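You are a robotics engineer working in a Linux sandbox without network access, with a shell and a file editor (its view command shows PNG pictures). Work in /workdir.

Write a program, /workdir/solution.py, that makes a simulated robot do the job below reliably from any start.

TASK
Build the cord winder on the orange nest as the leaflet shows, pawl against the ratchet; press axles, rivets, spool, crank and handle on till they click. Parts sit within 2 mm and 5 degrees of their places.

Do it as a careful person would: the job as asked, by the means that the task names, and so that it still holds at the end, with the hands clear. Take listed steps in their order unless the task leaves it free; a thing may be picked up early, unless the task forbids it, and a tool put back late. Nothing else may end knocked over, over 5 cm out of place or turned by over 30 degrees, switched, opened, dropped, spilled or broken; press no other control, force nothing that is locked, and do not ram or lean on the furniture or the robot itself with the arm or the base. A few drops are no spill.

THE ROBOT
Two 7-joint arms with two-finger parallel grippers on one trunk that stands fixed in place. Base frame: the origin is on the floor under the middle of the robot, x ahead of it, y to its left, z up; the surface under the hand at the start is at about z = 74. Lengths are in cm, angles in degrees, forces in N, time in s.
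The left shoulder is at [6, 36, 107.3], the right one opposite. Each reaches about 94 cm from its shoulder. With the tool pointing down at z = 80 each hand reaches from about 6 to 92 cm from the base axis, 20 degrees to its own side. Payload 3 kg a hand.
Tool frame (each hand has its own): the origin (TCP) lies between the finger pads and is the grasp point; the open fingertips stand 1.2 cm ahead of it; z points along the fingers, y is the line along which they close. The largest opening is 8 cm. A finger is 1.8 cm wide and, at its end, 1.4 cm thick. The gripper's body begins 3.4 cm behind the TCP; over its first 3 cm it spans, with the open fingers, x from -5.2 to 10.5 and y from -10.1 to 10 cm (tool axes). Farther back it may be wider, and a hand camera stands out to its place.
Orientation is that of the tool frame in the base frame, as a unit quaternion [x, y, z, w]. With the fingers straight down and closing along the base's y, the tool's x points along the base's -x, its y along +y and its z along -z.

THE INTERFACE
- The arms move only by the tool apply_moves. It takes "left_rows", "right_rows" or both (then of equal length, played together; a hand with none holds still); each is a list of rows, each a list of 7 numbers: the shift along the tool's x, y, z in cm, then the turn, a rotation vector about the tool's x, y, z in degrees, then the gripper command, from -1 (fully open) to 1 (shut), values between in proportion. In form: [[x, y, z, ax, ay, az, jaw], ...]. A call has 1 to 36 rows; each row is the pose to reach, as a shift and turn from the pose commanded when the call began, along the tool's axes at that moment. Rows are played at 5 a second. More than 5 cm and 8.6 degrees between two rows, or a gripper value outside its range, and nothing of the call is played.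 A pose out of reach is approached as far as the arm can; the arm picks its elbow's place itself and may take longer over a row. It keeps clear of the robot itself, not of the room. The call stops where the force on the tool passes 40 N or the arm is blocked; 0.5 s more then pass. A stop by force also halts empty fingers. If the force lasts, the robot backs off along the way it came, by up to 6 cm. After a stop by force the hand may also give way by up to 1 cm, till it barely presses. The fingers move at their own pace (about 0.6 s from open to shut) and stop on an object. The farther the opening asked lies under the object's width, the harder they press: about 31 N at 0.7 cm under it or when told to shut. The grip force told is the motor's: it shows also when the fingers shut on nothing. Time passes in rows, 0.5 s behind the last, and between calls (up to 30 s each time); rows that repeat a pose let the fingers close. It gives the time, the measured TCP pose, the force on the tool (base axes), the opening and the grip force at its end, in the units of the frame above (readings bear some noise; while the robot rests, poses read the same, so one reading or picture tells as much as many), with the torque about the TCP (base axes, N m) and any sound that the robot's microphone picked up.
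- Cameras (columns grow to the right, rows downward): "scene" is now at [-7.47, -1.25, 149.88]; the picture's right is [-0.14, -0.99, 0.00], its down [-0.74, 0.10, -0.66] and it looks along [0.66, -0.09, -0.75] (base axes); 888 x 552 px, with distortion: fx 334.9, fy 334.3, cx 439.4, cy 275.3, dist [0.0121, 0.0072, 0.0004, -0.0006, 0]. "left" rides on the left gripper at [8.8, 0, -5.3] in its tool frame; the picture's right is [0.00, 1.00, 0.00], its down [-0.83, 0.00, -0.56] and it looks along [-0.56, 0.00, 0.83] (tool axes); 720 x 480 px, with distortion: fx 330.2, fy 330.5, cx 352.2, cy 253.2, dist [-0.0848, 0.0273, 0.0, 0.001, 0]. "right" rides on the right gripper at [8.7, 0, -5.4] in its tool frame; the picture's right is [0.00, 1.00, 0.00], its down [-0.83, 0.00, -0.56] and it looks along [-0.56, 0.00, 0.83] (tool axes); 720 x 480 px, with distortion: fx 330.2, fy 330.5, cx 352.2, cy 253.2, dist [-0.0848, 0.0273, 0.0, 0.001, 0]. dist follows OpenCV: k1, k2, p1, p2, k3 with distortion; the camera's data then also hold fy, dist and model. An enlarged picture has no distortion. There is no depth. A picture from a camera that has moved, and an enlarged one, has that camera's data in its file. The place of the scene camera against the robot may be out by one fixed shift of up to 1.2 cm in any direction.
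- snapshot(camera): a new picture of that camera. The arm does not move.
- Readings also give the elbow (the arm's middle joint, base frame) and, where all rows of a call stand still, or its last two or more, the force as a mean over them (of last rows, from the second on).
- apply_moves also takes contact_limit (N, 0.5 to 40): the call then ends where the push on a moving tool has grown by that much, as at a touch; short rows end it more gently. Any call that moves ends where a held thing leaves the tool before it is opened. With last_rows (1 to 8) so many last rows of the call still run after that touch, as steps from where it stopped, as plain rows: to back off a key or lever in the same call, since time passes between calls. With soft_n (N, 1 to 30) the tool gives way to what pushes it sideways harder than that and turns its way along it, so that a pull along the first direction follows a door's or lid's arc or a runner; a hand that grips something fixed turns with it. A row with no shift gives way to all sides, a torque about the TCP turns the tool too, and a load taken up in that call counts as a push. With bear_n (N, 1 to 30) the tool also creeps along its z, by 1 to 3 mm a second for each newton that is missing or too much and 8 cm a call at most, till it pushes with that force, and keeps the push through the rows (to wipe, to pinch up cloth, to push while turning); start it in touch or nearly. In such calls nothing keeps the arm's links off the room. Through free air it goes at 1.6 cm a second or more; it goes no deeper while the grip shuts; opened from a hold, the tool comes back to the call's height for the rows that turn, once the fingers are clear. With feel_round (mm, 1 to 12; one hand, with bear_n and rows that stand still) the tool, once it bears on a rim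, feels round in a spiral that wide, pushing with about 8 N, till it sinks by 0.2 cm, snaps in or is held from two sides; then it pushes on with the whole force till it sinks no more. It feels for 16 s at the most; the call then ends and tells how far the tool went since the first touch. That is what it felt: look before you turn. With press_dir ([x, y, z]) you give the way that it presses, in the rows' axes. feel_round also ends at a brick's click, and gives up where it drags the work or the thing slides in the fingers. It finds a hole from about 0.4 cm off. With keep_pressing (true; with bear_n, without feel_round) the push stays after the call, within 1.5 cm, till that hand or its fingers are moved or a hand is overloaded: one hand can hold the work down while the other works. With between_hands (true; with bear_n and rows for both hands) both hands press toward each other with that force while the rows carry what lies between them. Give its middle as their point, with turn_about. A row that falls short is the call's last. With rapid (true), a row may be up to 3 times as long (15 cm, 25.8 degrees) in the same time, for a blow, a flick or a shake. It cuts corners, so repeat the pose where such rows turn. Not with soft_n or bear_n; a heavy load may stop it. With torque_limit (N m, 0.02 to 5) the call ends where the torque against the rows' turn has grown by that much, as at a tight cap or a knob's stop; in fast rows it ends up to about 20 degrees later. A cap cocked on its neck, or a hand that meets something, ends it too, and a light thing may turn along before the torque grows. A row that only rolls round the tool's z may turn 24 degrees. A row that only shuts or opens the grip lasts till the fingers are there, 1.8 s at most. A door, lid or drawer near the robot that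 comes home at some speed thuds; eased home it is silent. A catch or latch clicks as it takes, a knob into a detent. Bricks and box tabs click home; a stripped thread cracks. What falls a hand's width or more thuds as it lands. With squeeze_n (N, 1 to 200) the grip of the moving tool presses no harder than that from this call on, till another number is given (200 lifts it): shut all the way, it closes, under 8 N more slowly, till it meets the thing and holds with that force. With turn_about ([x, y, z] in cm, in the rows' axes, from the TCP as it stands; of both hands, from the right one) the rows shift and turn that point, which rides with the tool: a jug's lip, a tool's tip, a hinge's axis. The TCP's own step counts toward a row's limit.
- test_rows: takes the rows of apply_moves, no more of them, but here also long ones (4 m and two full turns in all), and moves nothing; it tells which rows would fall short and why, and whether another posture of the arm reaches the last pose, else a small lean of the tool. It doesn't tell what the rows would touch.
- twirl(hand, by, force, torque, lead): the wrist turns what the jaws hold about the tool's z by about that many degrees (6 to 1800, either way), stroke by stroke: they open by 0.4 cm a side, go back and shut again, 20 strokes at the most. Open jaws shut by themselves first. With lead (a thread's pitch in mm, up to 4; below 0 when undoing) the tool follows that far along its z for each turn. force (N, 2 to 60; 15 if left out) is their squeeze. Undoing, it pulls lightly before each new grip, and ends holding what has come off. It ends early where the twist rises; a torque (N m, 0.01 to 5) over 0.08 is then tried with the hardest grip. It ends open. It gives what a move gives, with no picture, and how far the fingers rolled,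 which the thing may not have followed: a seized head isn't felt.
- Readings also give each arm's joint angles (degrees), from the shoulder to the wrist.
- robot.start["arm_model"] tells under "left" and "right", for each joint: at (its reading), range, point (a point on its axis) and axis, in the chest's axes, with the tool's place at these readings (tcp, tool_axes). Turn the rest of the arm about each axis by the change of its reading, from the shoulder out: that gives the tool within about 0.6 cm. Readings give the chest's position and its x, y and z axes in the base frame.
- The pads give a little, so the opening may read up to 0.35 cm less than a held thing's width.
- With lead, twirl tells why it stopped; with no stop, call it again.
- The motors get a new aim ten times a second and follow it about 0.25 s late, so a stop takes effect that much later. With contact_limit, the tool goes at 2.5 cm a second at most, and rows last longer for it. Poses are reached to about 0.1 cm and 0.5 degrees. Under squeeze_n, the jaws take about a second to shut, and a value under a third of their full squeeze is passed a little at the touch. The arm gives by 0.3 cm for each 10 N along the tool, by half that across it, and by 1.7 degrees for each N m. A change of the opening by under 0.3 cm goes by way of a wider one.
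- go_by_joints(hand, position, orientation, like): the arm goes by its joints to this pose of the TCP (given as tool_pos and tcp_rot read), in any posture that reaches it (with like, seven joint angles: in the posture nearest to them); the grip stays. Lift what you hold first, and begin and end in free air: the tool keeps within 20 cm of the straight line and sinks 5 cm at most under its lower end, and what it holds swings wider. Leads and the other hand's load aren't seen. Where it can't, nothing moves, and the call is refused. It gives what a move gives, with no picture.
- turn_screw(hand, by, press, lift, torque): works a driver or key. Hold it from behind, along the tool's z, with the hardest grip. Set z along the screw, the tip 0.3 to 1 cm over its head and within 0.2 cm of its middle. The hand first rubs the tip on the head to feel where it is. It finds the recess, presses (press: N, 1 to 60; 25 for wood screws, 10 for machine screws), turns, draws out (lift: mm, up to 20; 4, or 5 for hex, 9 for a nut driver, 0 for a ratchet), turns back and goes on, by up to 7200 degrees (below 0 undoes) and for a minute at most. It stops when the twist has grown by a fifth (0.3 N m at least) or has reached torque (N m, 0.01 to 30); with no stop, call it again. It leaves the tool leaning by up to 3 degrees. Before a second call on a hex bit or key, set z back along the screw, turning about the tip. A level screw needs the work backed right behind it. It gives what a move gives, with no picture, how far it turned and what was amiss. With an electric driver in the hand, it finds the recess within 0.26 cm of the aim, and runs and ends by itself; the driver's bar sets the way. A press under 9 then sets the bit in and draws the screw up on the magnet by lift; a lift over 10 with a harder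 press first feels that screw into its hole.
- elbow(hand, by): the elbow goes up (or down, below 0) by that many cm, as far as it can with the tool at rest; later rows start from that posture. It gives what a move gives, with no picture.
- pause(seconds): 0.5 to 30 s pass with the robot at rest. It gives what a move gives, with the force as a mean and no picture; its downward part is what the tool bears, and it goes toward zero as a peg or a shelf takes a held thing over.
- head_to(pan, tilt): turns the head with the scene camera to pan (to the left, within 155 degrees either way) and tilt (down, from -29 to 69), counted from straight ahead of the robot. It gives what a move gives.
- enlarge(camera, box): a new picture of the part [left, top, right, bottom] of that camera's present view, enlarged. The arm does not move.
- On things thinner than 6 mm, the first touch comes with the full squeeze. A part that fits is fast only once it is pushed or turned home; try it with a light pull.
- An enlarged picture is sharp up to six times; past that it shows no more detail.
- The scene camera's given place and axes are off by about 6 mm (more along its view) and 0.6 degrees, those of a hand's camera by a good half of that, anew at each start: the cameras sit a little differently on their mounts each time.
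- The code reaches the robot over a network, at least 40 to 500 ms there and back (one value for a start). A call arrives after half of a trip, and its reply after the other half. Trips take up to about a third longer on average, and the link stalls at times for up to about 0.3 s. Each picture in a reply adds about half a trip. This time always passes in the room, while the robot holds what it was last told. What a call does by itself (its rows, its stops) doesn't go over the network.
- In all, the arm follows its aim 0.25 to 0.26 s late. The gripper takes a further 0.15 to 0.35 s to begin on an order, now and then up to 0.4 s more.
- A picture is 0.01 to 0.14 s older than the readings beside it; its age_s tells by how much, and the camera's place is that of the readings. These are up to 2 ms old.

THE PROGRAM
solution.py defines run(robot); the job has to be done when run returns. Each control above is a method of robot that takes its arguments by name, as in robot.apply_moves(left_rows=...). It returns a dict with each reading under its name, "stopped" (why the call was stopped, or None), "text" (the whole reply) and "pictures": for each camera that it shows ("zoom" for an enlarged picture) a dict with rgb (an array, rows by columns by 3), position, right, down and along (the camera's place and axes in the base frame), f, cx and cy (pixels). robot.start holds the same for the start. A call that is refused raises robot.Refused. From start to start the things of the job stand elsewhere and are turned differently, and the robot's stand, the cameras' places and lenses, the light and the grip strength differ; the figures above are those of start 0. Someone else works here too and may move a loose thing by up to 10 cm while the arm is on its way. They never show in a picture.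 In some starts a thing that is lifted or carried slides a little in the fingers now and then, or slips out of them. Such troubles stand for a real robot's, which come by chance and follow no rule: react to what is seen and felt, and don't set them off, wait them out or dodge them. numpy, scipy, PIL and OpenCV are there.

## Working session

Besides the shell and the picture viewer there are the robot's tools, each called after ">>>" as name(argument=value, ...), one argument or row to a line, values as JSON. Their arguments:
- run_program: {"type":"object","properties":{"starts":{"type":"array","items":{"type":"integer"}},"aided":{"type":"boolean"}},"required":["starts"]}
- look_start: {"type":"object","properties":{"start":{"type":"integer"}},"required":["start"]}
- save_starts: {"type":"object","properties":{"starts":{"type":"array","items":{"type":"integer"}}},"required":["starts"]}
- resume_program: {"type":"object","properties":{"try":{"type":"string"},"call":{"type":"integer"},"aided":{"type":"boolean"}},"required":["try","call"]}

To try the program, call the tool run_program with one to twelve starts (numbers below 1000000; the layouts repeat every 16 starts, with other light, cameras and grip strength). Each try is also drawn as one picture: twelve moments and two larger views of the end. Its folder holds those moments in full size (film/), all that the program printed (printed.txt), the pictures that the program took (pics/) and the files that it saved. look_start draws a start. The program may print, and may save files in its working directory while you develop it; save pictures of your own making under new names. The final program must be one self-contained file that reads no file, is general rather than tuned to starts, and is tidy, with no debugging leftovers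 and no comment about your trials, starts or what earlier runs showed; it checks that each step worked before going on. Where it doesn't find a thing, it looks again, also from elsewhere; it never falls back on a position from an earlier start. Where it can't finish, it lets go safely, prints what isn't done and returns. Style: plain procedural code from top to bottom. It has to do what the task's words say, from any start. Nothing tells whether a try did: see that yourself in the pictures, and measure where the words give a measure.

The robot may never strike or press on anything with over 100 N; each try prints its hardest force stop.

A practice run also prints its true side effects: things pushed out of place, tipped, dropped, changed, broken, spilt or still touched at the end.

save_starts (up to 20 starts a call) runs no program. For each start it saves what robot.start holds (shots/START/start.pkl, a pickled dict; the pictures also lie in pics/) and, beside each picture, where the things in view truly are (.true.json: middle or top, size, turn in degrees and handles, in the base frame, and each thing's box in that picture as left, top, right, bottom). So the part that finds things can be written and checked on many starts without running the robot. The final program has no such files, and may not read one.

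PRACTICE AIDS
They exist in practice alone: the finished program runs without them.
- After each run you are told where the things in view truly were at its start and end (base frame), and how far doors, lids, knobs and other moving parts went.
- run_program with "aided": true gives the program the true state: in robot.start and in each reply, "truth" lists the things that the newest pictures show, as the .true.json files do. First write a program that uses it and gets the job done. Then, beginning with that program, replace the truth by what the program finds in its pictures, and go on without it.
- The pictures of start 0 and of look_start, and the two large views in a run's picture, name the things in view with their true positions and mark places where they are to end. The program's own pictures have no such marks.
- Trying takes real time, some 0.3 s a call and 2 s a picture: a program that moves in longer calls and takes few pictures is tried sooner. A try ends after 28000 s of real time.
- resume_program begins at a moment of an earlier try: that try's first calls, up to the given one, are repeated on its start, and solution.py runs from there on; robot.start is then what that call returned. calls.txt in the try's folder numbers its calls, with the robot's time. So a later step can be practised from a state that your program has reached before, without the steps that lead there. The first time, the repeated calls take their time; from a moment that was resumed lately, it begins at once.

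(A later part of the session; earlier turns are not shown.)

```bash
cd /workdir && cat src/20_* src/30_* src/33_*
```

```text
# ---------------------------------------------------------------- the nest and the cameras' mounts

def orange(rgb):
    hue, saturation, value = cv2.split(cv2.cvtColor(rgb, cv2.COLOR_RGB2HSV))
    return (hue >= 4) & (hue <= 16) & (saturation > 90) & (value > 70)


def nest_in(view):
    """The rough frame of the nest in a picture, x along it to the right, or None."""
    frame = shift(62, 0, W["table"] + PLATE)
    rgb, seen, points = top_view(view, frame, (32, 45), 0.2)
    mask = cv2.morphologyEx((orange(rgb) & seen).astype(np.uint8), cv2.MORPH_OPEN, np.ones((5, 5)))
    mask = cv2.morphologyEx(mask, cv2.MORPH_CLOSE, np.ones((7, 7)))
    best = None
    for contour in cv2.findContours(mask, cv2.RETR_EXTERNAL, cv2.CHAIN_APPROX_SIMPLE)[0]:
        middle, size, angle = cv2.minAreaRect(contour)
        if size[0] < size[1]:
            size, angle = size[::-1], angle + 90
        misfit = abs(size[0] * 0.2 - 20) + abs(size[1] * 0.2 - 9.8) + 5 * (1 - cv2.contourArea(contour) * 0.04 / 196)
        if misfit < 5 and (best is None or misfit < best[0]):
            best = misfit, frame @ shift(points[0, 0] + [middle[0] * 0.2, middle[1] * 0.2, 0]) \
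                @ spin(wrap(angle + 90, 180) - 90)


def find_nest():
    for hand in SIDE:
        park(hand)
    nest = nest_in(shoot("scene"))
    for hand, y in (("right", -10), ("left", 10), ("right", -30), ("left", 30)):
        if nest is None:
            nest = nest_in(look(hand, tool_frame([52, y, W["table"] + 32])))
            park(hand)
    if nest is None:
        raise Trouble("the orange nest is not to be seen")
    return nest


def screw_in(view, point, reach):
    """The pixel of the middle of the nest's screw near a point, or None."""
    cell = 0.025
    rgb, seen, points = top_view(view, shift(point), (reach + 0.5, reach + 0.5), cell)
    radius = np.hypot(*np.meshgrid(np.arange(-20, 21) * cell, np.arange(-20, 21) * cell))
    washer = np.clip((0.3 - radius) / 0.04 + 0.5, 0, 1) - 0.8 * np.clip((0.11 - radius) / 0.04 + 0.5, 0, 1)
    match = cv2.matchTemplate(rgb[..., 2].astype(np.float32), washer.astype(np.float32), cv2.TM_CCOEFF_NORMED)
    _, score, _, (x, y) = cv2.minMaxLoc(match[1:-1, 1:-1])
    near = match[y:y + 3, x:x + 3]
    if score < 0.75 or near.max() > score or not seen[y:y + 42, x:x + 42].all():
        return None
    fine = [(a - c) / (2 * (a - 2 * b + c)) * cell for a, b, c in (near[1], near[:, 1])]
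    return project(view, point + points[y + 21, x + 21] + [*fine, 0])


def calibrate(nest):
    """Looks at the nest's screws from many sides, and so finds the nest and the cameras' true mounts."""
    views, guesses = [], [nest]
    for hand in SIDE:
        own = []
        for yaw, pitch, aside, over in ((0, 20, 0, 6), (-50, 8, 0, 6), (0, -12, 0, 6), (0, 0, 10, 18), (0, 0, -10, 0),
                                        (50, 0, 0, 6), (100, 12, 0, 6), (160, 25, 0, 6), (180, 0, 10, 20)):
            for lean in (pitch, pitch + 8, pitch - 8, pitch + 16, pitch - 16):
                T = viewpoint(nest[:3, 3] + [0, aside * SIDE[hand], 0], 29, -yaw * SIDE[hand], lean, over)
                if reachable(hand, T, 2):
                    own.append(look(hand, T, nest[:3, 3], 12))
                    guesses += [guess for guess in [nest_in(own[-1])] if guess is not None]
                    nest = shift(np.median([guess[:3, 3] for guess in guesses], 0)) \
                        @ spin(np.median([heading(guess) for guess in guesses]))
                    break
        park(hand)
        terms = np.vstack([np.c_[np.eye(3), view["given"][:3, :3]] for view in own] + [np.eye(3, 6) * 0.05])
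        gaps = np.r_[np.ravel([view["tcp"] - view["given"][:3, 3] for view in own]), np.zeros(3)]
        found = np.linalg.lstsq(terms, gaps, rcond=None)[0]
        lens = LENS.copy()
        lens[:3, 3] = -LENS[:3, :3] @ found[3:]
        W["camera"][hand].update(shift=found[:3], lens=lens)
        views += own
    return fit_mounts(nest, views)


def fit_mounts(nest, views):
    def take(values):
        for hand, own in zip(SIDE, values[:12].reshape(2, 6)):
            W["camera"][hand]["error"] = shift(own[:3]) @ turn(own[3:])
        return shift(values[12:15]) @ nest @ spin(values[15])

    def misses(values):
        screws = apply(take(values), SCREWS)
        gaps = [(project(correct(view), screws[k]) - pixel) * 30 / view["f"] for view, k, pixel in sightings]
        return np.r_[np.ravel(gaps) / 0.012, values[:12] / 0.5, values[14] / 0.5]

    values = np.zeros(16)
    for reach, slack in ((2.0, 20), (0.4, 2)):
        screws = apply(take(values), SCREWS)
        sightings = [(view, k, screw_in(correct(view), screws[k], reach)) for view in views for k in range(4)]
        sightings = [sighting for sighting in sightings if sighting[2] is not None]
        if any(sum(view["camera"] == hand for view, _, _ in sightings) < 8 for hand in SIDE):
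            raise Trouble("the nest's screws are not to be seen")
        for scale in (slack, 2):
            values = least_squares(misses, values, loss="soft_l1", f_scale=scale).x
        log("calib", len(sightings), "rms mm", np.round(np.sqrt(np.mean(misses(values)[:-13] ** 2)) * 0.12, 3), np.round(values, 3))  #DBG
    return take(values)


# ---------------------------------------------------------------- telling parts from the bench

UNKNOWN, TABLE, TRAY, TRAY_SIDE, ORANGE = range(5)


def ramp(value, middle, width):
    return np.clip((value - middle) / width, -1, 1)


def paint(image, view, pieces, frame, value, grow=0):
    """Fills the outlines of convex pieces in an image."""
    into_camera = inverse(view["T"]) @ frame
    for piece in pieces:
        local = apply(into_camera, piece)
        if local[:, 2].max() > 0.5:
            pixels = local[:, :2] / np.maximum(local[:, 2:], 0.5) * view["f"] + view["centre"]
            hull = cv2.convexHull(np.round(np.clip(pixels, -3e4, 3e4) * 16).astype(np.int32))
            cv2.fillConvexPoly(image, hull, value, shift=4)
            if grow:
                cv2.polylines(image, [hull], True, value, 2 * grow + 1, shift=4)
    return image


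def patch(view, point, radius, size):
    """A picture turned toward a point and cut down to its surroundings."""
    T = view["T"].copy()
    T[:3, :3] = swing(T[:3, 2], point - T[:3, 3])[:3, :3] @ T[:3, :3]
    cell = 2 * radius / size
    out = dict(view, T=T, f=np.linalg.norm(point - T[:3, 3]) / cell, centre=np.full(2, (size - 1) / 2), cell=cell)
    pixels = project(view, T[:3, 3] + rays(out, np.stack(np.meshgrid(np.arange(size), np.arange(size)), -1)))
    out["grain"] = max(1.0, out["f"] / view["f"])
    rgb = view["rgb"] if out["f"] > 0.6 * view["f"] else cv2.GaussianBlur(view["rgb"], (0, 0), 0.4 * view["f"] / out["f"])
    out["rgb"], out["seen"] = sample(rgb, pixels), in_picture(view, pixels)
    return out


def backdrop(view, but=None):
    """What each pixel would show without the loose parts, and which pixels are hidden by known things."""
    nest, shape = W["nest"], view["rgb"].shape[:2]
    grow = int(round(view.get("grain", 1) + 0.03 / view.get("cell", 0.1)))
    labels = np.zeros(shape, np.uint8)
    front = -27
    paint(labels, view, [block((x, x + 10.6), (y, y + (34 - front) / 6), [-PLATE])
                         for x in np.arange(-53, 50, 10.5) for y in np.linspace(front, 34, 7)[:-1]], nest, TABLE)
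    paint(labels, view, W.get("leaflet", []) + [block((-70, -44), (22, 40), (-PLATE, 0))], nest, UNKNOWN, grow)
    plates = [(NEST, ORANGE, ORANGE)] + [(tray, TRAY_SIDE, TRAY) for tray in TRAYS]
    for plate, side, top in sorted(plates, key=lambda p: -np.linalg.norm(apply(nest, p[0].mean(0)) - view["T"][:3, 3])):
        paint(labels, view, [plate], nest, TRAY_SIDE if top == TRAY else UNKNOWN, grow)
        inset = plate - np.sign(plate - plate.mean(0)) * np.array([1, 1, 0]) * (0.12 + grow * view.get("cell", 0.1))
        paint(labels, view, [inset[inset[:, 2] == 0] if top == TRAY else inset], nest, top)
    paint(labels, view, PINS + MARKS, nest, UNKNOWN, grow)
    hidden = np.uint8(~view["seen"]) if "seen" in view else np.zeros(shape, np.uint8)
    paint(hidden, view, OTHER_KIT + W.get("leaflet", []), nest, 1, grow)
    for (frame, opening), body in zip(view["hands"], ([], BODY)):
        paint(hidden, view, fingers(FINGER[0], opening), frame, 1, grow - 1)
        paint(hidden, view, [side for piece in FINGER[1:] for side in fingers(piece, opening)] + body, frame, 1, grow + 2)
    for part in W["parts"]:
        if part is not but and part["pose"] is not None:
            paint(labels, view, TOOTHED.get(part["kind"], SHAPE[part["kind"]]), part["pose"], UNKNOWN, grow + 1)
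    return labels, hidden > 0


def local_mean(values, weights, view, radius):
    """The weighted mean of the values within about that many cm of each pixel."""
    step = max(1, int(radius / view.get("cell", 0.1) / 4))
    small = [cv2.resize(np.float32(a), None, fx=1 / step, fy=1 / step, interpolation=cv2.INTER_AREA)
             for a in (values * weights, weights)]
    top, bottom = (cv2.GaussianBlur(a, (0, 0), 4) + 0.01 * a.mean() for a in small)
    return cv2.resize(top / (bottom + 1e-9), values.shape[::-1])


def likeness(view, but=None):
    """For each colour of part, how much each pixel speaks for it (1) or against it (-1)."""
    labels, hidden = backdrop(view, but)
    red, green, blue = cv2.split(cv2.GaussianBlur(view["rgb"], (0, 0), 0.6) * np.float32(W["camera"][view["camera"]]["white"]))
    bright = np.maximum(np.maximum(red, green), blue)
    norm = bright + 10
    teal, warm, lemon = ((green + blue) / 2 - red) / norm, (red - green) / norm, (green - blue) / norm
    maps = {"blue": np.minimum(ramp(0.45 * np.minimum(warm, 0) - lemon, 0.13, 0.05), ramp(bright, 35, 15)),
            "green": np.minimum(ramp(lemon, 0.12, 0.06), ramp(-warm, 0.14, 0.06)),
            "yellow": np.minimum(ramp(lemon - 0.45 * np.maximum(warm, 0), 0.16, 0.08), ramp(warm, -0.1, 0.05)),
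            "red": np.minimum(ramp(warm, 0.27, 0.1), ramp(0.2 * warm - lemon, 0.0, 0.04))}
    coloured = np.max(list(maps.values()), 0)
    bare = (labels == TABLE) & ~hidden & (coloured < 0) & (teal > 0.06)
    usual = local_mean(teal, bare, view, 2.5)
    usual = local_mean(teal, bare & (teal > 0.8 * usual), view, 2.0) + 1e-3
    grey = (labels == TRAY) & ~hidden & (coloured < 0)
    shade = local_mean(bright, grey, view, 2.5)
    shade = bright / (local_mean(bright, grey & (abs(bright - shade) < 0.25 * shade), view, 2.0) + 1)
    dark = ramp(-bright / (local_mean(bright, bare, view, 2.0) + 1), -0.4, 0.12)
    plain = np.select([labels == TABLE, labels == TRAY, labels == ORANGE],
                      [np.maximum(ramp(-teal / usual, -0.55, 0.25), dark), np.maximum(ramp(-shade, -0.67, 0.2), ramp(shade, 1.3, 0.1)),
                       ramp(-warm, -0.16, 0.08)], np.minimum(ramp(-np.maximum(teal, warm), -0.2, 0.1), 0))
    ray = rays(view, np.stack(np.meshgrid(*map(np.arange, labels.shape[::-1])), -1))
    slant = np.hypot(ray[..., 0], ray[..., 1]) / abs(ray[..., 2])
    maps["plain"] = np.where((coloured > 0) | ((labels == TRAY) & (slant < 0.25) & (plain < 0)), 0, plain)
    maps["steel"] = np.where(bare, np.maximum(maps["plain"], 0.6 * ramp(-teal / usual, -0.8, 0.12)), maps["plain"])
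    maps["spool"] = np.maximum(maps["red"], np.where(labels == TRAY, np.maximum(ramp(shade, 1.15, 0.2), -0.2), maps["plain"]))
    maps["yellow"] = np.where(labels == ORANGE, np.maximum(maps["yellow"], ramp(lemon, 0.26, 0.08) * 0.5), maps["yellow"])
    wide = local_mean(teal, bare & (teal > 0.95 * local_mean(teal, bare, view, 6)), view, 5) + 1e-3
    maps["clear"] = np.where((labels == TABLE) & (coloured < 0) & (slant > 0.4), ramp(-teal / wide, -0.76, 0.15), 0)
    maps["free"], maps["open"] = 1, (labels != TRAY) & (labels != ORANGE)
    return {name: np.float32(np.where(hidden, 0, value)) for name, value in maps.items()}


def set_white(views):
    """Takes the trays as grey for each hand's camera."""
    for hand in SIDE:
        greys = np.vstack([view["rgb"][(backdrop(view)[0] == TRAY) & (view["rgb"].max(-1) < 250)][::20]
                           for view in views if view["camera"] == hand])
        grey = np.median(greys / (greys.mean(1, keepdims=True) + 1), 0)
        W["camera"][hand]["white"] = grey.mean() / grey


def find_leaflet(views):
    """The leaflet as a sloping board, in the frame of the nest."""
    frame, votes, counts = W["nest"] @ shift(0, 25, -PLATE), 0, 0
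    for view in views:
        rgb, seen, points = top_view(view, frame, (36, 8), 0.2)
        red, green, blue = cv2.split(rgb * np.float32(W["camera"][view["camera"]]["white"]))
        seen &= project(view, apply(frame, points))[..., 1] < 330
        votes, counts = votes + seen * ((green + blue) / 2 - red < 0.1 * (blue + 10)), counts + seen
    evidence = np.where(counts > 0, np.where(votes > 0.9 * counts, 1.0, -1.0), 0)
    x, y = points[0, :, 0], points[:, 0, 1]
    best = (-1e9,)
    for slope in np.arange(-0.2, 0.201, 0.01):
        for foot in np.arange(-5, 4, 0.1):
            behind = y[:, None] - foot - slope * x
            columns = (evidence * ((behind > 0) & (behind < 2))).sum(0) - (evidence * ((behind < 0) & (behind > -1))).sum(0)
            sums = np.convolve(columns, np.ones(210), "valid")
            best = max(best, (sums.max(), slope, foot, x[sums.argmax()] + 21))
    _, slope, foot, middle = best
    board = shift(middle, 25 + foot + slope * middle, -PLATE) @ spin(np.degrees(np.arctan(slope)))
    W["board"] = W["nest"] @ board @ turn([-LEAFLET_LEAN, 0, 0])
    W["leaflet"] = [apply(board @ turn([-LEAFLET_LEAN, 0, 0]), block((x, x + 11), (-0.2, 1), (0, 9))) for x in (-22, -11, 0, 11)] \
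        + [apply(board, block((x, x + 11), (-0.6, 12), [0])) for x in (-22, -11, 0, 11)]


# ---------------------------------------------------------------- room to move in

def cells(points):
    """Where points lie in the maps of the bench, which have cells of 1 mm."""
    index = np.clip(((points[..., :2] - [19.95, -75.05]) * 10).astype(np.int32), 0, [999, 1499])
    return index[..., 0], index[..., 1]


def map_ground():
    """The heights of the table and of all that is fixed; the bench ends on the right."""
    nest, ground = W["nest"], np.full((1000, 1500), W["table"], np.float32)
    for piece in [NEST, *TRAYS, *OTHER_KIT, *PINS]:
        corners = apply(nest, piece)
        cv2.fillConvexPoly(ground, cv2.convexHull(np.stack(cells(corners)[::-1], -1)), corners[:, 2].max())
    x, y = 20 + np.arange(1000)[:, None] / 10, np.arange(1500) / 10 - 75
    normal, foot = W["board"][:3, 1], W["board"][:3, 3]
    slope = foot[2] - ((x - foot[0] + 0.5) * normal[0] + (y - foot[1]) * normal[1]) / normal[2]
    W["ground"] = np.float32(np.where(y < nest[1, 3] - 57, 200, np.maximum(ground, np.minimum(slope, W["table"] + 32))))


def relief(but=None):
    """The heights of everything on the bench, widened by each of the margins."""
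    heights = W["ground"].copy()
    for part in W["parts"]:
        if part is not but and part["pose"] is not None and "hand" not in part:
            points = apply(part["pose"], SKIN[part["kind"]])
            np.maximum.at(heights, cells(points), points[:, 2])
    return {margin: cv2.dilate(heights, cv2.getStructuringElement(cv2.MORPH_ELLIPSE, (int(20 * margin) + 1,) * 2))
            for margin in (0.1, 0.2, 0.4, 0.8, 1.5)}


def headroom(points, heights):
    return (points[..., 2] - heights[cells(points)]).min(-1)


def held(hand):
    return next((part for part in W["parts"] if part.get("hand") == hand), None)


def bulk(hand):
    """Points on a gripper and on what it holds, in the frame of the tool."""
    part = held(hand)
    load = [apply(inverse(part["grip"]), SKIN[part["kind"]][::7])] if part else []
    return np.vstack([gripper_skin(W["reply"][hand + "_grip_width"])] + load)


def gap_between(points, others):
    return min(cKDTree(others).query(points, distance_upper_bound=6)[0].min(), 6)


def way_is_free(hand, A, B, room):
    """Whether the way by the joints from A to B passes over everything and clear of the other hand."""
    start, end = posture(hand, A, 3), posture(hand, B, 3)
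    if start is None or end is None:
        return False
    stations = [start] + route(hand, start, end)
    way = np.vstack([np.linspace(a, b, 3 + int(np.abs(b - a).max() / 6)) for a, b in zip(stations, stations[1:])])
    own, other = bulk(hand)[::2], apply(tool(OTHER[hand]), bulk(OTHER[hand])[::2])
    points = np.vstack([apply(arm_frames(hand, joints)[0], own) for joints in way])
    return headroom(points, room[1.5]) > (2 if held(hand) else 1.2) and gap_between(points, other) > 1.5


def go(hand, T, room=None):
    """Takes a tool to a pose in free air, over whatever is in the way."""
    room, here = room or relief(), W["aim"][hand]
    for rise in (0, 2, 4, 6, 9, 12, 16, 22, 30):
        height = min(here[2, 3], T[2, 3]) + rise
        A, B = (shift(0, 0, max(height - end[2, 3], 0)) @ end for end in (here, T))
        if way_is_free(hand, A, B, room):
            if A[2, 3] > here[2, 3] + 0.05:
                move(hand, A)
            travel(hand, B)
            if B[2, 3] > T[2, 3] + 0.05:
                travel(hand, T)
            return
    raise Trouble("the hand finds no free way")


def set_jaws(hand, opening, **options):
    """Opens or shuts a gripper where it is."""
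    if opening != W["opening"][hand]:
        play(hand, [W["aim"][hand]] * 2, [opening] * 2, **options)
```

```bash
cd /workdir && cat src/35_* src/37_* src/40_*
```

```text
# ---------------------------------------------------------------- fitting shapes to pictures

FLAT = np.eye(6)[[0, 1, 5]]
LEVEL = np.eye(6)[[0, 1, 2, 5]]
FINE = (0.15, 0.1, 0.07, 0.05)


def behind_plates(view, points):
    """Which points a plate hides from a camera."""
    into_nest = inverse(W["nest"])
    points, eye = apply(into_nest, points), apply(into_nest, view["T"][:3, 3])
    crossing = (points + (eye - points) * points[:, 2:] / (points[:, 2:] - eye[2]))[:, :2]
    over = [((crossing > plate[0, :2] - 0.1) & (crossing < plate[-1, :2] + 0.1)).all(1)
            for plate in (NEST, *TRAYS, OTHER_KIT[0])]
    return (points[:, 2] < -0.15) & np.any(over, 0)


def outline(view, pieces, pose, count):
    """Points on the visible outline of a shape, with their pixels and outward normals, and the shape's mask."""
    into_camera = inverse(view["T"]) @ pose
    mask, starts, ends = np.zeros(view["rgb"].shape[:2], np.uint8), [], []
    for piece in pieces:
        local = apply(into_camera, piece)
        pixels = local[:, :2] / local[:, 2:] * view["f"] + view["centre"]
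        order = cv2.convexHull(np.float32(pixels), returnPoints=False)[:, 0]
        cv2.fillConvexPoly(mask, np.int32(np.round(pixels[order] * 16)), 1, shift=4)
        starts.append(local[order])
        ends.append(local[np.r_[order[1:], order[0]]])
    starts, ends = np.vstack(starts), np.vstack(ends)
    runs = ends[:, :2] / ends[:, 2:] - starts[:, :2] / starts[:, 2:]
    lengths = np.linalg.norm(runs, axis=1) + 1e-12
    along = np.interp((np.arange(count) + 0.5) / count * lengths.sum(), np.r_[0, np.cumsum(lengths)], np.arange(len(runs) + 1))
    edge = along.astype(int)
    local = starts[edge] + (ends - starts)[edge] * (along - edge)[:, None]
    normals = runs[edge, ::-1] * [1, -1] / lengths[edge, None]
    pixels = local[:, :2] / local[:, 2:] * view["f"] + view["centre"]
    points = apply(view["T"], local)
    keep_these = (sample(mask, pixels + 2 * normals) == 0) & in_picture(view, pixels, 2) & ~behind_plates(view, points)
    return points[keep_these], pixels[keep_these], normals[keep_these], mask


def edge_offsets(view, pixels, normals, reach, sharp):
    """How far out from each outline point the picture shows the part's edge, in pixels, and how clearly."""
    span, width = int(np.ceil(reach / view["cell"])), max(2, int(round(min(reach, 0.22) / view["cell"])))
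    lines = pixels[:, None] + normals[:, None] * (np.arange(-span - width, span + width) + 0.5)[:, None]
    sums = np.pad(np.cumsum(sample(view["like"], lines, cv2.BORDER_CONSTANT), 1), ((0, 0), (1, 0))) / width
    inner, outer = sums[:, width:-width] - sums[:, :-2 * width], sums[:, 2 * width:] - sums[:, width:-width]
    response = np.sqrt(np.clip(inner + 0.05, 0, 1) * np.clip(0.05 - outer, 0, 1)) - 0.05
    if sharp:
        colours = sample(view["smooth"], lines)
        steps = np.linalg.norm(np.diff(colours, axis=1), axis=2)[:, width - 1:2 * span + width] * view["grain"]
        free = sample(view["free"], lines[:, width - 1:2 * span + width], cv2.BORDER_CONSTANT) > 0.99
        response = (0.6 * np.maximum(response, 0) + 0.4 + 0.1 * (inner - outer)) * steps / (steps + 0.4) * free
    offsets = np.arange(-span, span + 1)
    response = np.maximum(response, 0) * np.exp(-0.5 * (offsets / span) ** 2)
    best = np.clip(response.argmax(1), 1, 2 * span - 1)
    before, peak, after = (response[np.arange(len(best)), best + k] for k in (-1, 0, 1))
    return offsets[best] + np.clip((before - after) / (2 * (before - 2 * peak + after) - 1e-9), -1, 1), peak


def fit(kind, pose, views, reaches, freedom=np.eye(6), sharp=False, pieces=None):
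    """Moves a pose till the shape's outline lies on the part's edges; freedom spans the shifts and turns allowed."""
    pieces = pieces or SHAPE[kind]
    for reach in reaches:
        pivot, slopes, gaps, weights = apply(pose, MIDDLE[kind]), [], [], []
        for view in views:
            points, pixels, normals, _ = outline(view, pieces, pose, 100 + 25 * int(SIZE[kind]) + 12 * len(pieces))
            if len(points):
                offsets, clear = edge_offsets(view, pixels, normals, reach, sharp)
                depth = (points - view["T"][:3, 3]) @ view["T"][:3, 2]
                outward = np.c_[normals, -(normals * (pixels - view["centre"])).sum(1) / view["f"]] @ view["T"][:3, :3].T
                slopes.append(np.c_[outward, np.cross(points - pivot, outward) / SIZE[kind]] @ freedom.T)
                gaps.append(offsets * depth / view["f"])
                weights.append(clear)
        if not slopes:
            break
        slopes, gaps, weights = np.vstack(slopes), np.concatenate(gaps), np.concatenate(weights)
        step = np.zeros(len(freedom))
        for _ in range(3):
            trust = weights / (1 + ((gaps - slopes @ step) / (0.3 * reach)) ** 2)
            step = np.linalg.solve((slopes.T * trust) @ slopes + 0.3 * np.eye(len(step)), (slopes.T * trust) @ gaps)
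        step = step @ freedom
        pose = shift(pivot + step[:3]) @ turn(np.degrees(step[3:] / SIZE[kind])) @ shift(-pivot) @ pose
    return pose


def agreement(kind, pose, views, pieces=None):
    """How well a shape at a pose covers what looks like the part, and nothing else (0 to 1)."""
    body = apply(pose, SKIN[kind][::1 + len(SKIN[kind]) // 300])
    hits = misses = 1e-9
    for view in views:
        mask = paint(np.zeros(view["like"].shape, np.uint8), view, pieces or SHAPE[kind], pose, 1)
        near = cv2.dilate(mask, np.ones((2 * int(0.7 / view["cell"]) + 1,) * 2, np.uint8)) > mask
        inside = view["like"][mask > 0]
        against = np.maximum(-inside, 0).sum() - len(inside) * behind_plates(view, body).mean()
        hits += np.maximum(inside, 0).sum() * view["cell"] ** 2
        misses += (max(against, 0) + np.maximum(view["like"][near], 0).sum() + 0.05 * len(inside)) * view["cell"] ** 2
    return hits / (hits + misses)


def crispness(kind, pose, views):
    """How much of a shape's outline lies on sharp edges in the pictures (0 to 1)."""
    total, count = 0, 1e-9
    for view in views:
        _, pixels, normals, _ = outline(view, SHAPE[kind], pose, 200)
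        if len(pixels):
            lines = pixels[:, None] + normals[:, None] * np.arange(-4.5, 5)[:, None] * max(1, 0.02 / view["cell"])
            steps = np.linalg.norm(np.diff(sample(view["smooth"], lines), axis=1), axis=2)
            steps = np.maximum(steps[:, 3:6].max(1) - 0.7 * np.minimum(steps[:, 0], steps[:, -1]), 0)
            free = sample(view["free"], lines, cv2.BORDER_CONSTANT).min(1) > 0.99
            rarity = free / ((normals @ normals.T) ** 8).sum(1)
            total, count = total + rarity @ (steps ** 2 / (steps ** 2 + 0.15 ** 2)), count + rarity.sum()
    return total / count


def merit(kind, pose, views):
    return (agreement(kind, pose, views) + crispness(kind, pose, views)) / 2 - 0.3 * max(implausibility(kind, pose) - 0.1, 0)


def patches(kind, point, views, cell, slack=1.2, but=None):
    """The surroundings of a point in some pictures, prepared for the fit of a part."""
    radius = SIZE[kind] + slack + 0.6
    out = [patch(view, point, radius, int(2 * radius / cell)) for view in views]
    for view in out:
        maps = likeness(view, but)
        view["like"], view["free"] = maps[COLOUR[kind]], maps["free"]
        view["smooth"] = cv2.GaussianBlur(np.sqrt(np.float32(view["rgb"])), (0, 0), 0.8 * view["grain"])
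    return out


def attitudes(kind):
    """The ways in which a part may lie, as turns."""
    spins = [0] if kind in ROUND else range(0, 360, 30)
    out = [spin(angle) for angle in spins]
    if kind in ("case", "cover"):
        return [spin(angle) for angle in range(0, 360, 10)]
    if kind != "spacer":
        out += [spin(angle) @ turn([180, 0, 0]) for angle in spins]
    if kind in ROUND:
        tilts = {"axle": (65, 95), "blue": (30, 65, 120), "yellow": (30, 70, 110), "green": (30, 65)}.get(kind, (35, 90))
        return out + [spin(angle) @ turn([tilt, 0, 0]) for tilt in tilts for angle in range(0, 360, 30 if tilt > 40 else 60)]
    arm = spin(-24 if kind == "pawl" else 180)
    return out + [spin(angle) @ turn(tip) @ arm for tip in ([0, 90, 0], [0, -90, 0], [-24, 0, 0]) for angle in spins]


def level_under(point):
    """The height of the table or the plate under a point."""
    x, y, _ = apply(inverse(W["nest"]), point)
    on_plate = any(p[0, 0] < x < p[-1, 0] and p[0, 1] < y < p[-1, 1] for p in (NEST, *TRAYS, OTHER_KIT[0]))
    return W["table"] + PLATE * on_plate


def implausibility(kind, pose):
    """How far a pose sinks into the bench or floats over it, in cm."""
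    points = apply(inverse(W["nest"]) @ pose, SKIN[kind])
    gaps = points[:, 2] + PLATE
    for piece in (NEST, *TRAYS, OTHER_KIT[0], *PINS):
        inset = np.array([0.1, 0.1, 0]) * (len(piece) > 8)
        outside = np.maximum(piece.min(0) + inset - points, points - piece.max(0) + inset)
        gaps = np.minimum(gaps, outside.max(1))
    return max(-gaps.min(), min(gaps.min(), 0.5))


def settled(kind, pose):
    """The nearest pose in which a part rests on a level surface, on a face that lies under its middle."""
    middle, corners = apply(pose, MIDDLE[kind]), np.vstack(SHAPE[kind])
    faces = ConvexHull(apply(pose, corners) - middle).equations
    face = faces[np.argmin(faces[:, 3] / np.minimum(faces[:, 2], -1e-6))]
    pose = shift(middle) @ swing(face[:3], -UP) @ shift(-middle) @ pose
    return shift(0, 0, level_under(middle) - apply(pose, corners)[:, 2].min()) @ pose


def search(kind, point, views, tries=3, guess=None):
    """The likely poses of a part whose middle is near a point: one that stands upright, and some others."""
    def best(poses, count):
        return sorted(poses, key=lambda pose: -merit(kind, pose, views))[:count]

    poses = [shift(point) @ attitude @ shift(-MIDDLE[kind]) for attitude in attitudes(kind)]
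    poses.sort(key=lambda pose: -agreement(kind, pose, views))
    standing = [settled(kind, pose) for pose in poses if tilt_of(pose) < 1][:2 * tries]
    standing = best([fit(kind, fit(kind, pose, views, (0.8, 0.5), FLAT), views, (0.3, 0.2), FLAT, True) for pose in standing], 1)
    if kind in ("case", "cover"):
        return standing
    poses = best([fit(kind, pose, views, (0.7, 0.4), LEVEL) for pose in poses[:3 * tries]], tries) + [guess] * (guess is not None)
    return standing + [fit(kind, fit(kind, pose, views, (0.5, 0.3)), views, (0.3, 0.2, 0.15), sharp=True) for pose in poses]


def likeliest(kind, poses, views):
    """The merit and the pose of the best of some poses, of which the first stands upright."""
    merits = [merit(kind, pose, views) + 0.05 * (k == 0) for k, pose in enumerate(poses)]
    log("merits", kind, [(round(tilt_of(pose)), round(float(m), 2)) for pose, m in zip(poses, merits)])  #DBG
    return max(merits), poses[np.argmax(merits)]


# ---------------------------------------------------------------- close looks

def sight_lines(point, radius, eye):
    """Points on the lines from round a point toward a camera."""
    across = unit(np.cross(eye - point, UP + 0.01)) * radius
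    return np.array([point + across * side + unit(eye - point) * length
                     for side in (-1, 0, 1) for length in np.arange(radius + 0.3, 9, 0.3)])


def plan_views(hand, point, size, count, room, taken=()):
    """Tool poses from which a hand's camera sees a point well, from different sides."""
    offers, floor = [], W["table"] + 7
    for yaw in range(-165, 180, 15):
        for pitch, slant in ((0, 40), (14, 42), (-12, 30)):
            for distance in (16 + size, 19 + size, 23 + size):
                T = viewpoint(point, distance, yaw, pitch, slant - 34.2 - pitch)
                points = apply(T, gripper_skin(8)[::3])
                if points[:, 2].min() > floor and headroom(points, room[1.5]) > 2:
                    eye = (T @ LENS)[:3, 3]
                    lines = sight_lines(point, 0.5 * min(size, 2), eye)
                    blocked = (room[0.1][cells(lines)] > lines[:, 2]).reshape(3, -1).any(1).mean()
                    if reach_left(hand, T) > 1.5:
                        offers.append((T, eye - point, 0.8 * blocked + abs(slant - 40) / 80 + distance / 40))
                    break
    chosen, sides = [], [view["T"][:3, 3] - point for view in taken]
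    while offers and len(chosen) < count:
        worth = [min([angle_between(side, other) for other in sides] + [65]) / 65 - cost for _, side, cost in offers]
        T, side, _ = offers.pop(int(np.argmax(worth)))
        if posture(hand, T) is not None:
            chosen.append(T)
            sides.append(side)
    chosen.sort(key=lambda T: posture(hand, T)[6])
    rolls = [abs(posture(hand, T)[6] - joints_of(hand)[6]) for T in chosen]
    return chosen[::-1] if chosen and rolls[-1] < rolls[0] else chosen


def nearer_hand(point):
    return min(SIDE, key=lambda hand: np.linalg.norm(point - W["shoulder"][hand]))


def close_views(point, size, count, but=None, hand=None):
    """Enlarged pictures of the surroundings of a point from different sides."""
    hand = hand or nearer_hand(point)
    park(OTHER[hand], go)
    room, views = relief(), []
    for T in plan_views(hand, point, size, count, relief(but)):
        go(hand, T, room)
        set_jaws(hand, 8.0)
        wait()
        views.append(shoot(hand, point, size + 1.8))
    if len(views) < min(count, 2):
        raise Trouble("a place cannot be seen from near")
    return views


def rings_seen(views, pose, rings, upward=1):
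    """How clearly the pictures show round holes, given as (middle, radius), in a face of a part."""
    angles = np.arange(24) * np.pi / 12
    circle, steps = np.c_[np.cos(angles), np.sin(angles), 0 * angles], [0]
    for view in views:
        for middle, radius in rings:
            if angle_between(pose[:3, 2] * upward, view["T"][:3, 3] - apply(pose, middle)) < 62:
                inner, outer = (sample(view["smooth"], project(view, apply(pose, middle + circle * (radius + side))))
                                for side in (-0.12, 0.12))
                steps.append(np.linalg.norm(np.median(inner / (outer + 1e-3), 0) - 1))
    return np.sum(steps) / max(len(steps) - 1, 1)


def right_way_round(kind, pose, views):
    """Tells by its holes which way round a part lies whose outline is much the same both ways."""
    if kind in ("case", "cover"):
        rings = [((*at, 0.95), 0.3) for at in BOSSES] if kind == "case" else [((*at, 2.7), r) for at, r in HOLES[:4]]
        log("ends", kind, [round(rings_seen(views, pose @ spin(angle), rings), 3) for angle in (0, 180)])  #DBG
        return max((pose, pose @ spin(180)), key=lambda way: rings_seen(views, way, rings))
    if kind not in BORE and kind != "spacer":
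        return pose
    over = pose @ shift(0, 0, HEIGHT[kind]) @ turn([180, 0, 0])
    if kind == "spacer":
        return min((pose, over), key=tilt_of)
    bores = [rings_seen(views, way, [((0, 0, 0), BORE[kind])], -1) for way in (pose, over)]
    log("bores", kind, np.round(bores, 3), round(tilt_of(pose)))  #DBG
    if max(bores) > 0.15:
        return (pose, over)[np.argmax(bores)]
    return pose if 60 < tilt_of(pose) < 120 and max(bores) == 0 else min((pose, over), key=tilt_of)


def tooth_phase(kind, pose, views):
    """The pose of a gear, turned so that its teeth lie where the pictures show them."""
    shares = np.arange(6) / 6
    scores = [agreement(kind, pose @ spin(share * PITCH[kind]), views, TOOTHED[kind]) for share in shares]
    return pose @ spin(np.angle(np.exp(2j * np.pi * shares) @ scores) / (2 * np.pi) * PITCH[kind])


def pinion_phase(pose, views):
    """The pose of the yellow gear, turned by whole ratchet teeth so that its pinion lies as the pictures show it."""
    angles, wave = np.arange(280) * 2 * np.pi / 280, 0
    ring = apply(pose, np.c_[1.03 * np.cos(angles), 1.03 * np.sin(angles), np.full(280, 1.28)])
    for view in views:
        hidden = paint(np.zeros(view["like"].shape, np.uint8), view, [rod(0.75, 1.3, 3.7)], pose, 1)
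        shade = sample(view["smooth"], project(view, ring))[:, :2].sum(1)
        shade = shade - ndimage.uniform_filter1d(shade, 20, mode="wrap")
        wave += (np.clip(shade, -2, 2) * (sample(hidden, project(view, ring)) == 0)) @ np.exp(14j * (angles - np.pi / 2))
    return pose @ spin(max(np.arange(8) * PITCH["yellow"], key=lambda angle: np.real(wave * np.exp(-14j * np.radians(angle)))))


def fine_patches(part, point, views):
    return patches(part["kind"], point, views, 0.012 + 0.003 * SIZE[part["kind"]], 0.2, part)


def measure(part, views):
    """The pose of a part that lies near its last known place, and how well the worst picture agrees with it."""
    kind = part["kind"]
    rough = patches(kind, middle_of(part), views, 0.03 + 0.004 * SIZE[kind], but=part)
    poses = search(kind, middle_of(part), rough, 4, part["pose"])
    fine = fine_patches(part, apply(likeliest(kind, poses, rough)[1], MIDDLE[kind]), views)
    poses = [fit(kind, pose, fine, FINE, np.eye(6) if k else LEVEL, True) for k, pose in enumerate(poses)]
    pose = likeliest(kind, poses, fine)[1]
    resting = fit(kind, settled(kind, pose), fine, FINE, FLAT, True)
    if abs(apply(resting, SKIN[kind]) - apply(pose, SKIN[kind]))[:, 2].max() < 0.25 and implausibility(kind, resting) < 0.1:
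        pose = resting
    pose = right_way_round(kind, pose, fine)
    if kind in TOOTHED:
        pose = tooth_phase(kind, pose, fine)
    if kind == "yellow":
        pose = pinion_phase(pose, fine)
    part["fine"] = fine  #DBG
    return pose, min(merit(kind, pose, [view]) for view in fine if abs(view["like"]).mean() > 0.2)


# ---------------------------------------------------------------- finding the parts

def lumps(views):
    """The points of each lump that all pictures agree to be like a part, largest first."""
    cell, heights = 0.2, np.arange(0.25, 4.3, 0.4)
    pros, cons = np.zeros((2, len(heights), 331, 501), np.float32)
    for view in views:
        if view["like"].max() > 0:
            for layer, height in enumerate(heights):
                frame = W["nest"] @ shift(0, -3, height - PLATE)
                corners = np.float32([[0, 0], [500, 0], [0, 330], [500, 330]])
                toward = apply(inverse(view["T"]) @ frame, np.c_[corners[:3] * cell - [50, 33], np.zeros(3)])
                camera = np.array([[view["f"], 0, view["centre"][0]], [0, view["f"], view["centre"][1]], [0, 0, 1]])
                warp = camera @ np.c_[(toward[1] - toward[0]) / 500, (toward[2] - toward[0]) / 330, toward[0]]
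                like = view["like"] * np.float32(0.01) * (1 if height > PLATE else view["open"])
                seen = cv2.warpPerspective(like, warp, (501, 331), flags=cv2.INTER_LINEAR | cv2.WARP_INVERSE_MAP)
                pros[layer] += np.maximum(seen, 0)
                cons[layer] += np.maximum(-seen, 0)
    labels, count = ndimage.label((pros > 1.5) & (pros > 4 * cons), np.ones((3, 3, 3)))
    found = []
    for index, box in enumerate(ndimage.find_objects(labels)):
        layers, rows, columns = (np.argwhere(labels[box] == index + 1) + [axis.start for axis in box]).T
        points = apply(W["nest"], np.c_[columns * cell - 50, rows * cell - 36, heights[layers] - PLATE])
        if len(points) >= 6:
            found.append(points)
    return sorted(found, key=len, reverse=True)


def best_views(views, point, count=4):
    """The pictures that show a point best, from different sides."""
    chosen = []
    usable = [view for view in views if in_picture(view, project(view, point), 8)
              and sample(view["free"], project(view, point[None]))[0] > 0.5]

    def worth(view):
        ray = point - view["T"][:3, 3]
        apart = min([angle_between(ray, point - other["T"][:3, 3]) for other in chosen] + [45])
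        return apart / 45 - np.linalg.norm(ray) / 40 - 0.5 * (angle_between(ray, -UP) < 15)

    while usable and len(chosen) < count:
        chosen.append(usable.pop(int(np.argmax([worth(view) for view in usable]))))
    return chosen


def lacking(kind):
    return [part for part in W["parts"] if part["kind"] == kind and part["pose"] is None]


def identify(views, kinds, colour):
    """Gives the lumps of one colour to those parts of some kinds that have no known place."""
    kinds = [kind for kind in kinds if lacking(kind)]
    if not kinds:
        return
    for view in views:
        maps = likeness(view)
        view.update(like=np.int8(100 * maps[colour]), free=np.uint8(maps["free"]), open=np.uint8(maps["open"]))
    wanted, places = [part for kind in kinds for part in lacking(kind)], []
    for points in lumps(views)[:sum(COUNT[kind] for kind in kinds) + 7]:
        point, volume = points.mean(0), len(points) * 0.016
        own, offers = best_views(views, point), {}
        for kind in kinds:
            least, most = VOLUME[kind]
            if least < volume < most and len(own) > 1:
                point[2] = level_under(point) + MIDDLE[kind][2] if kind in ("case", "cover") else points[:, 2].mean()
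                near = patches(kind, point, own, 0.05 + 0.005 * SIZE[kind])
                offers[kind] = likeliest(kind, search(kind, point, near), near)
        if offers:
            kind = max(offers, key=lambda name: offers[name][0])
            places.append((offers[kind][0], apply(offers[kind][1], MIDDLE[kind]), offers))
    places.sort(key=lambda place: -place[0])
    places = [offers for k, (_, middle, offers) in enumerate(places)
              if all(np.linalg.norm(middle - other) > 1 for _, other, _ in places[:k])]
    gains = np.array([[max(offers.get(part["kind"], [0])[0] - 0.4, 0) for offers in places] for part in wanted])
    for row, column in zip(*linear_sum_assignment(gains, maximize=True)):
        if gains[row, column] > 0:
            wanted[row]["score"], wanted[row]["pose"] = places[column][wanted[row]["kind"]]


def survey():
    """Pictures of the whole bench."""
    views = []
    for hand in SIDE:
        park(OTHER[hand])
        for ahead, aside, yaw, pitch in ((-20, 32, 0, 0), (-20, 10, 0, 0), (0, 10, 0, 0), (0, 32, 0, 0),
                                         (12, 32, 180, -12), (12, 10, 180, -12), (-6, 10, 180, -12), (-6, 32, 180, -12)):
            T = tool_frame(W["nest"][:3, 3] + [ahead, aside * SIDE[hand], 22], -yaw * SIDE[hand], pitch)
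            while not reachable(hand, T, 2) and T[0, 3] > 40:
                T[0, 3] -= 1
            views.append(look(hand, T))
    return views


def find_parts(views):
    for kinds, colour in ((["blue"], "blue"), (["green"], "green"), (["yellow", "spacer"], "yellow"),
                          (["handle"], "red"), (["case"], "plain"), (["spool"], "spool"), (["cover"], "clear"),
                          (["crank", "pawl", "rivet", "axle"], "plain")):
        identify(views, kinds, colour)


VOLUME = {"case": (30, 400), "cover": (60, 900), "blue": (5, 80), "green": (4, 60), "yellow": (5, 60), "spacer": (0.09, 5),
          "spool": (10, 120), "handle": (1, 20), "crank": (1.5, 40), "pawl": (0.2, 9), "rivet": (0.09, 6), "axle": (0.09, 6)}
```

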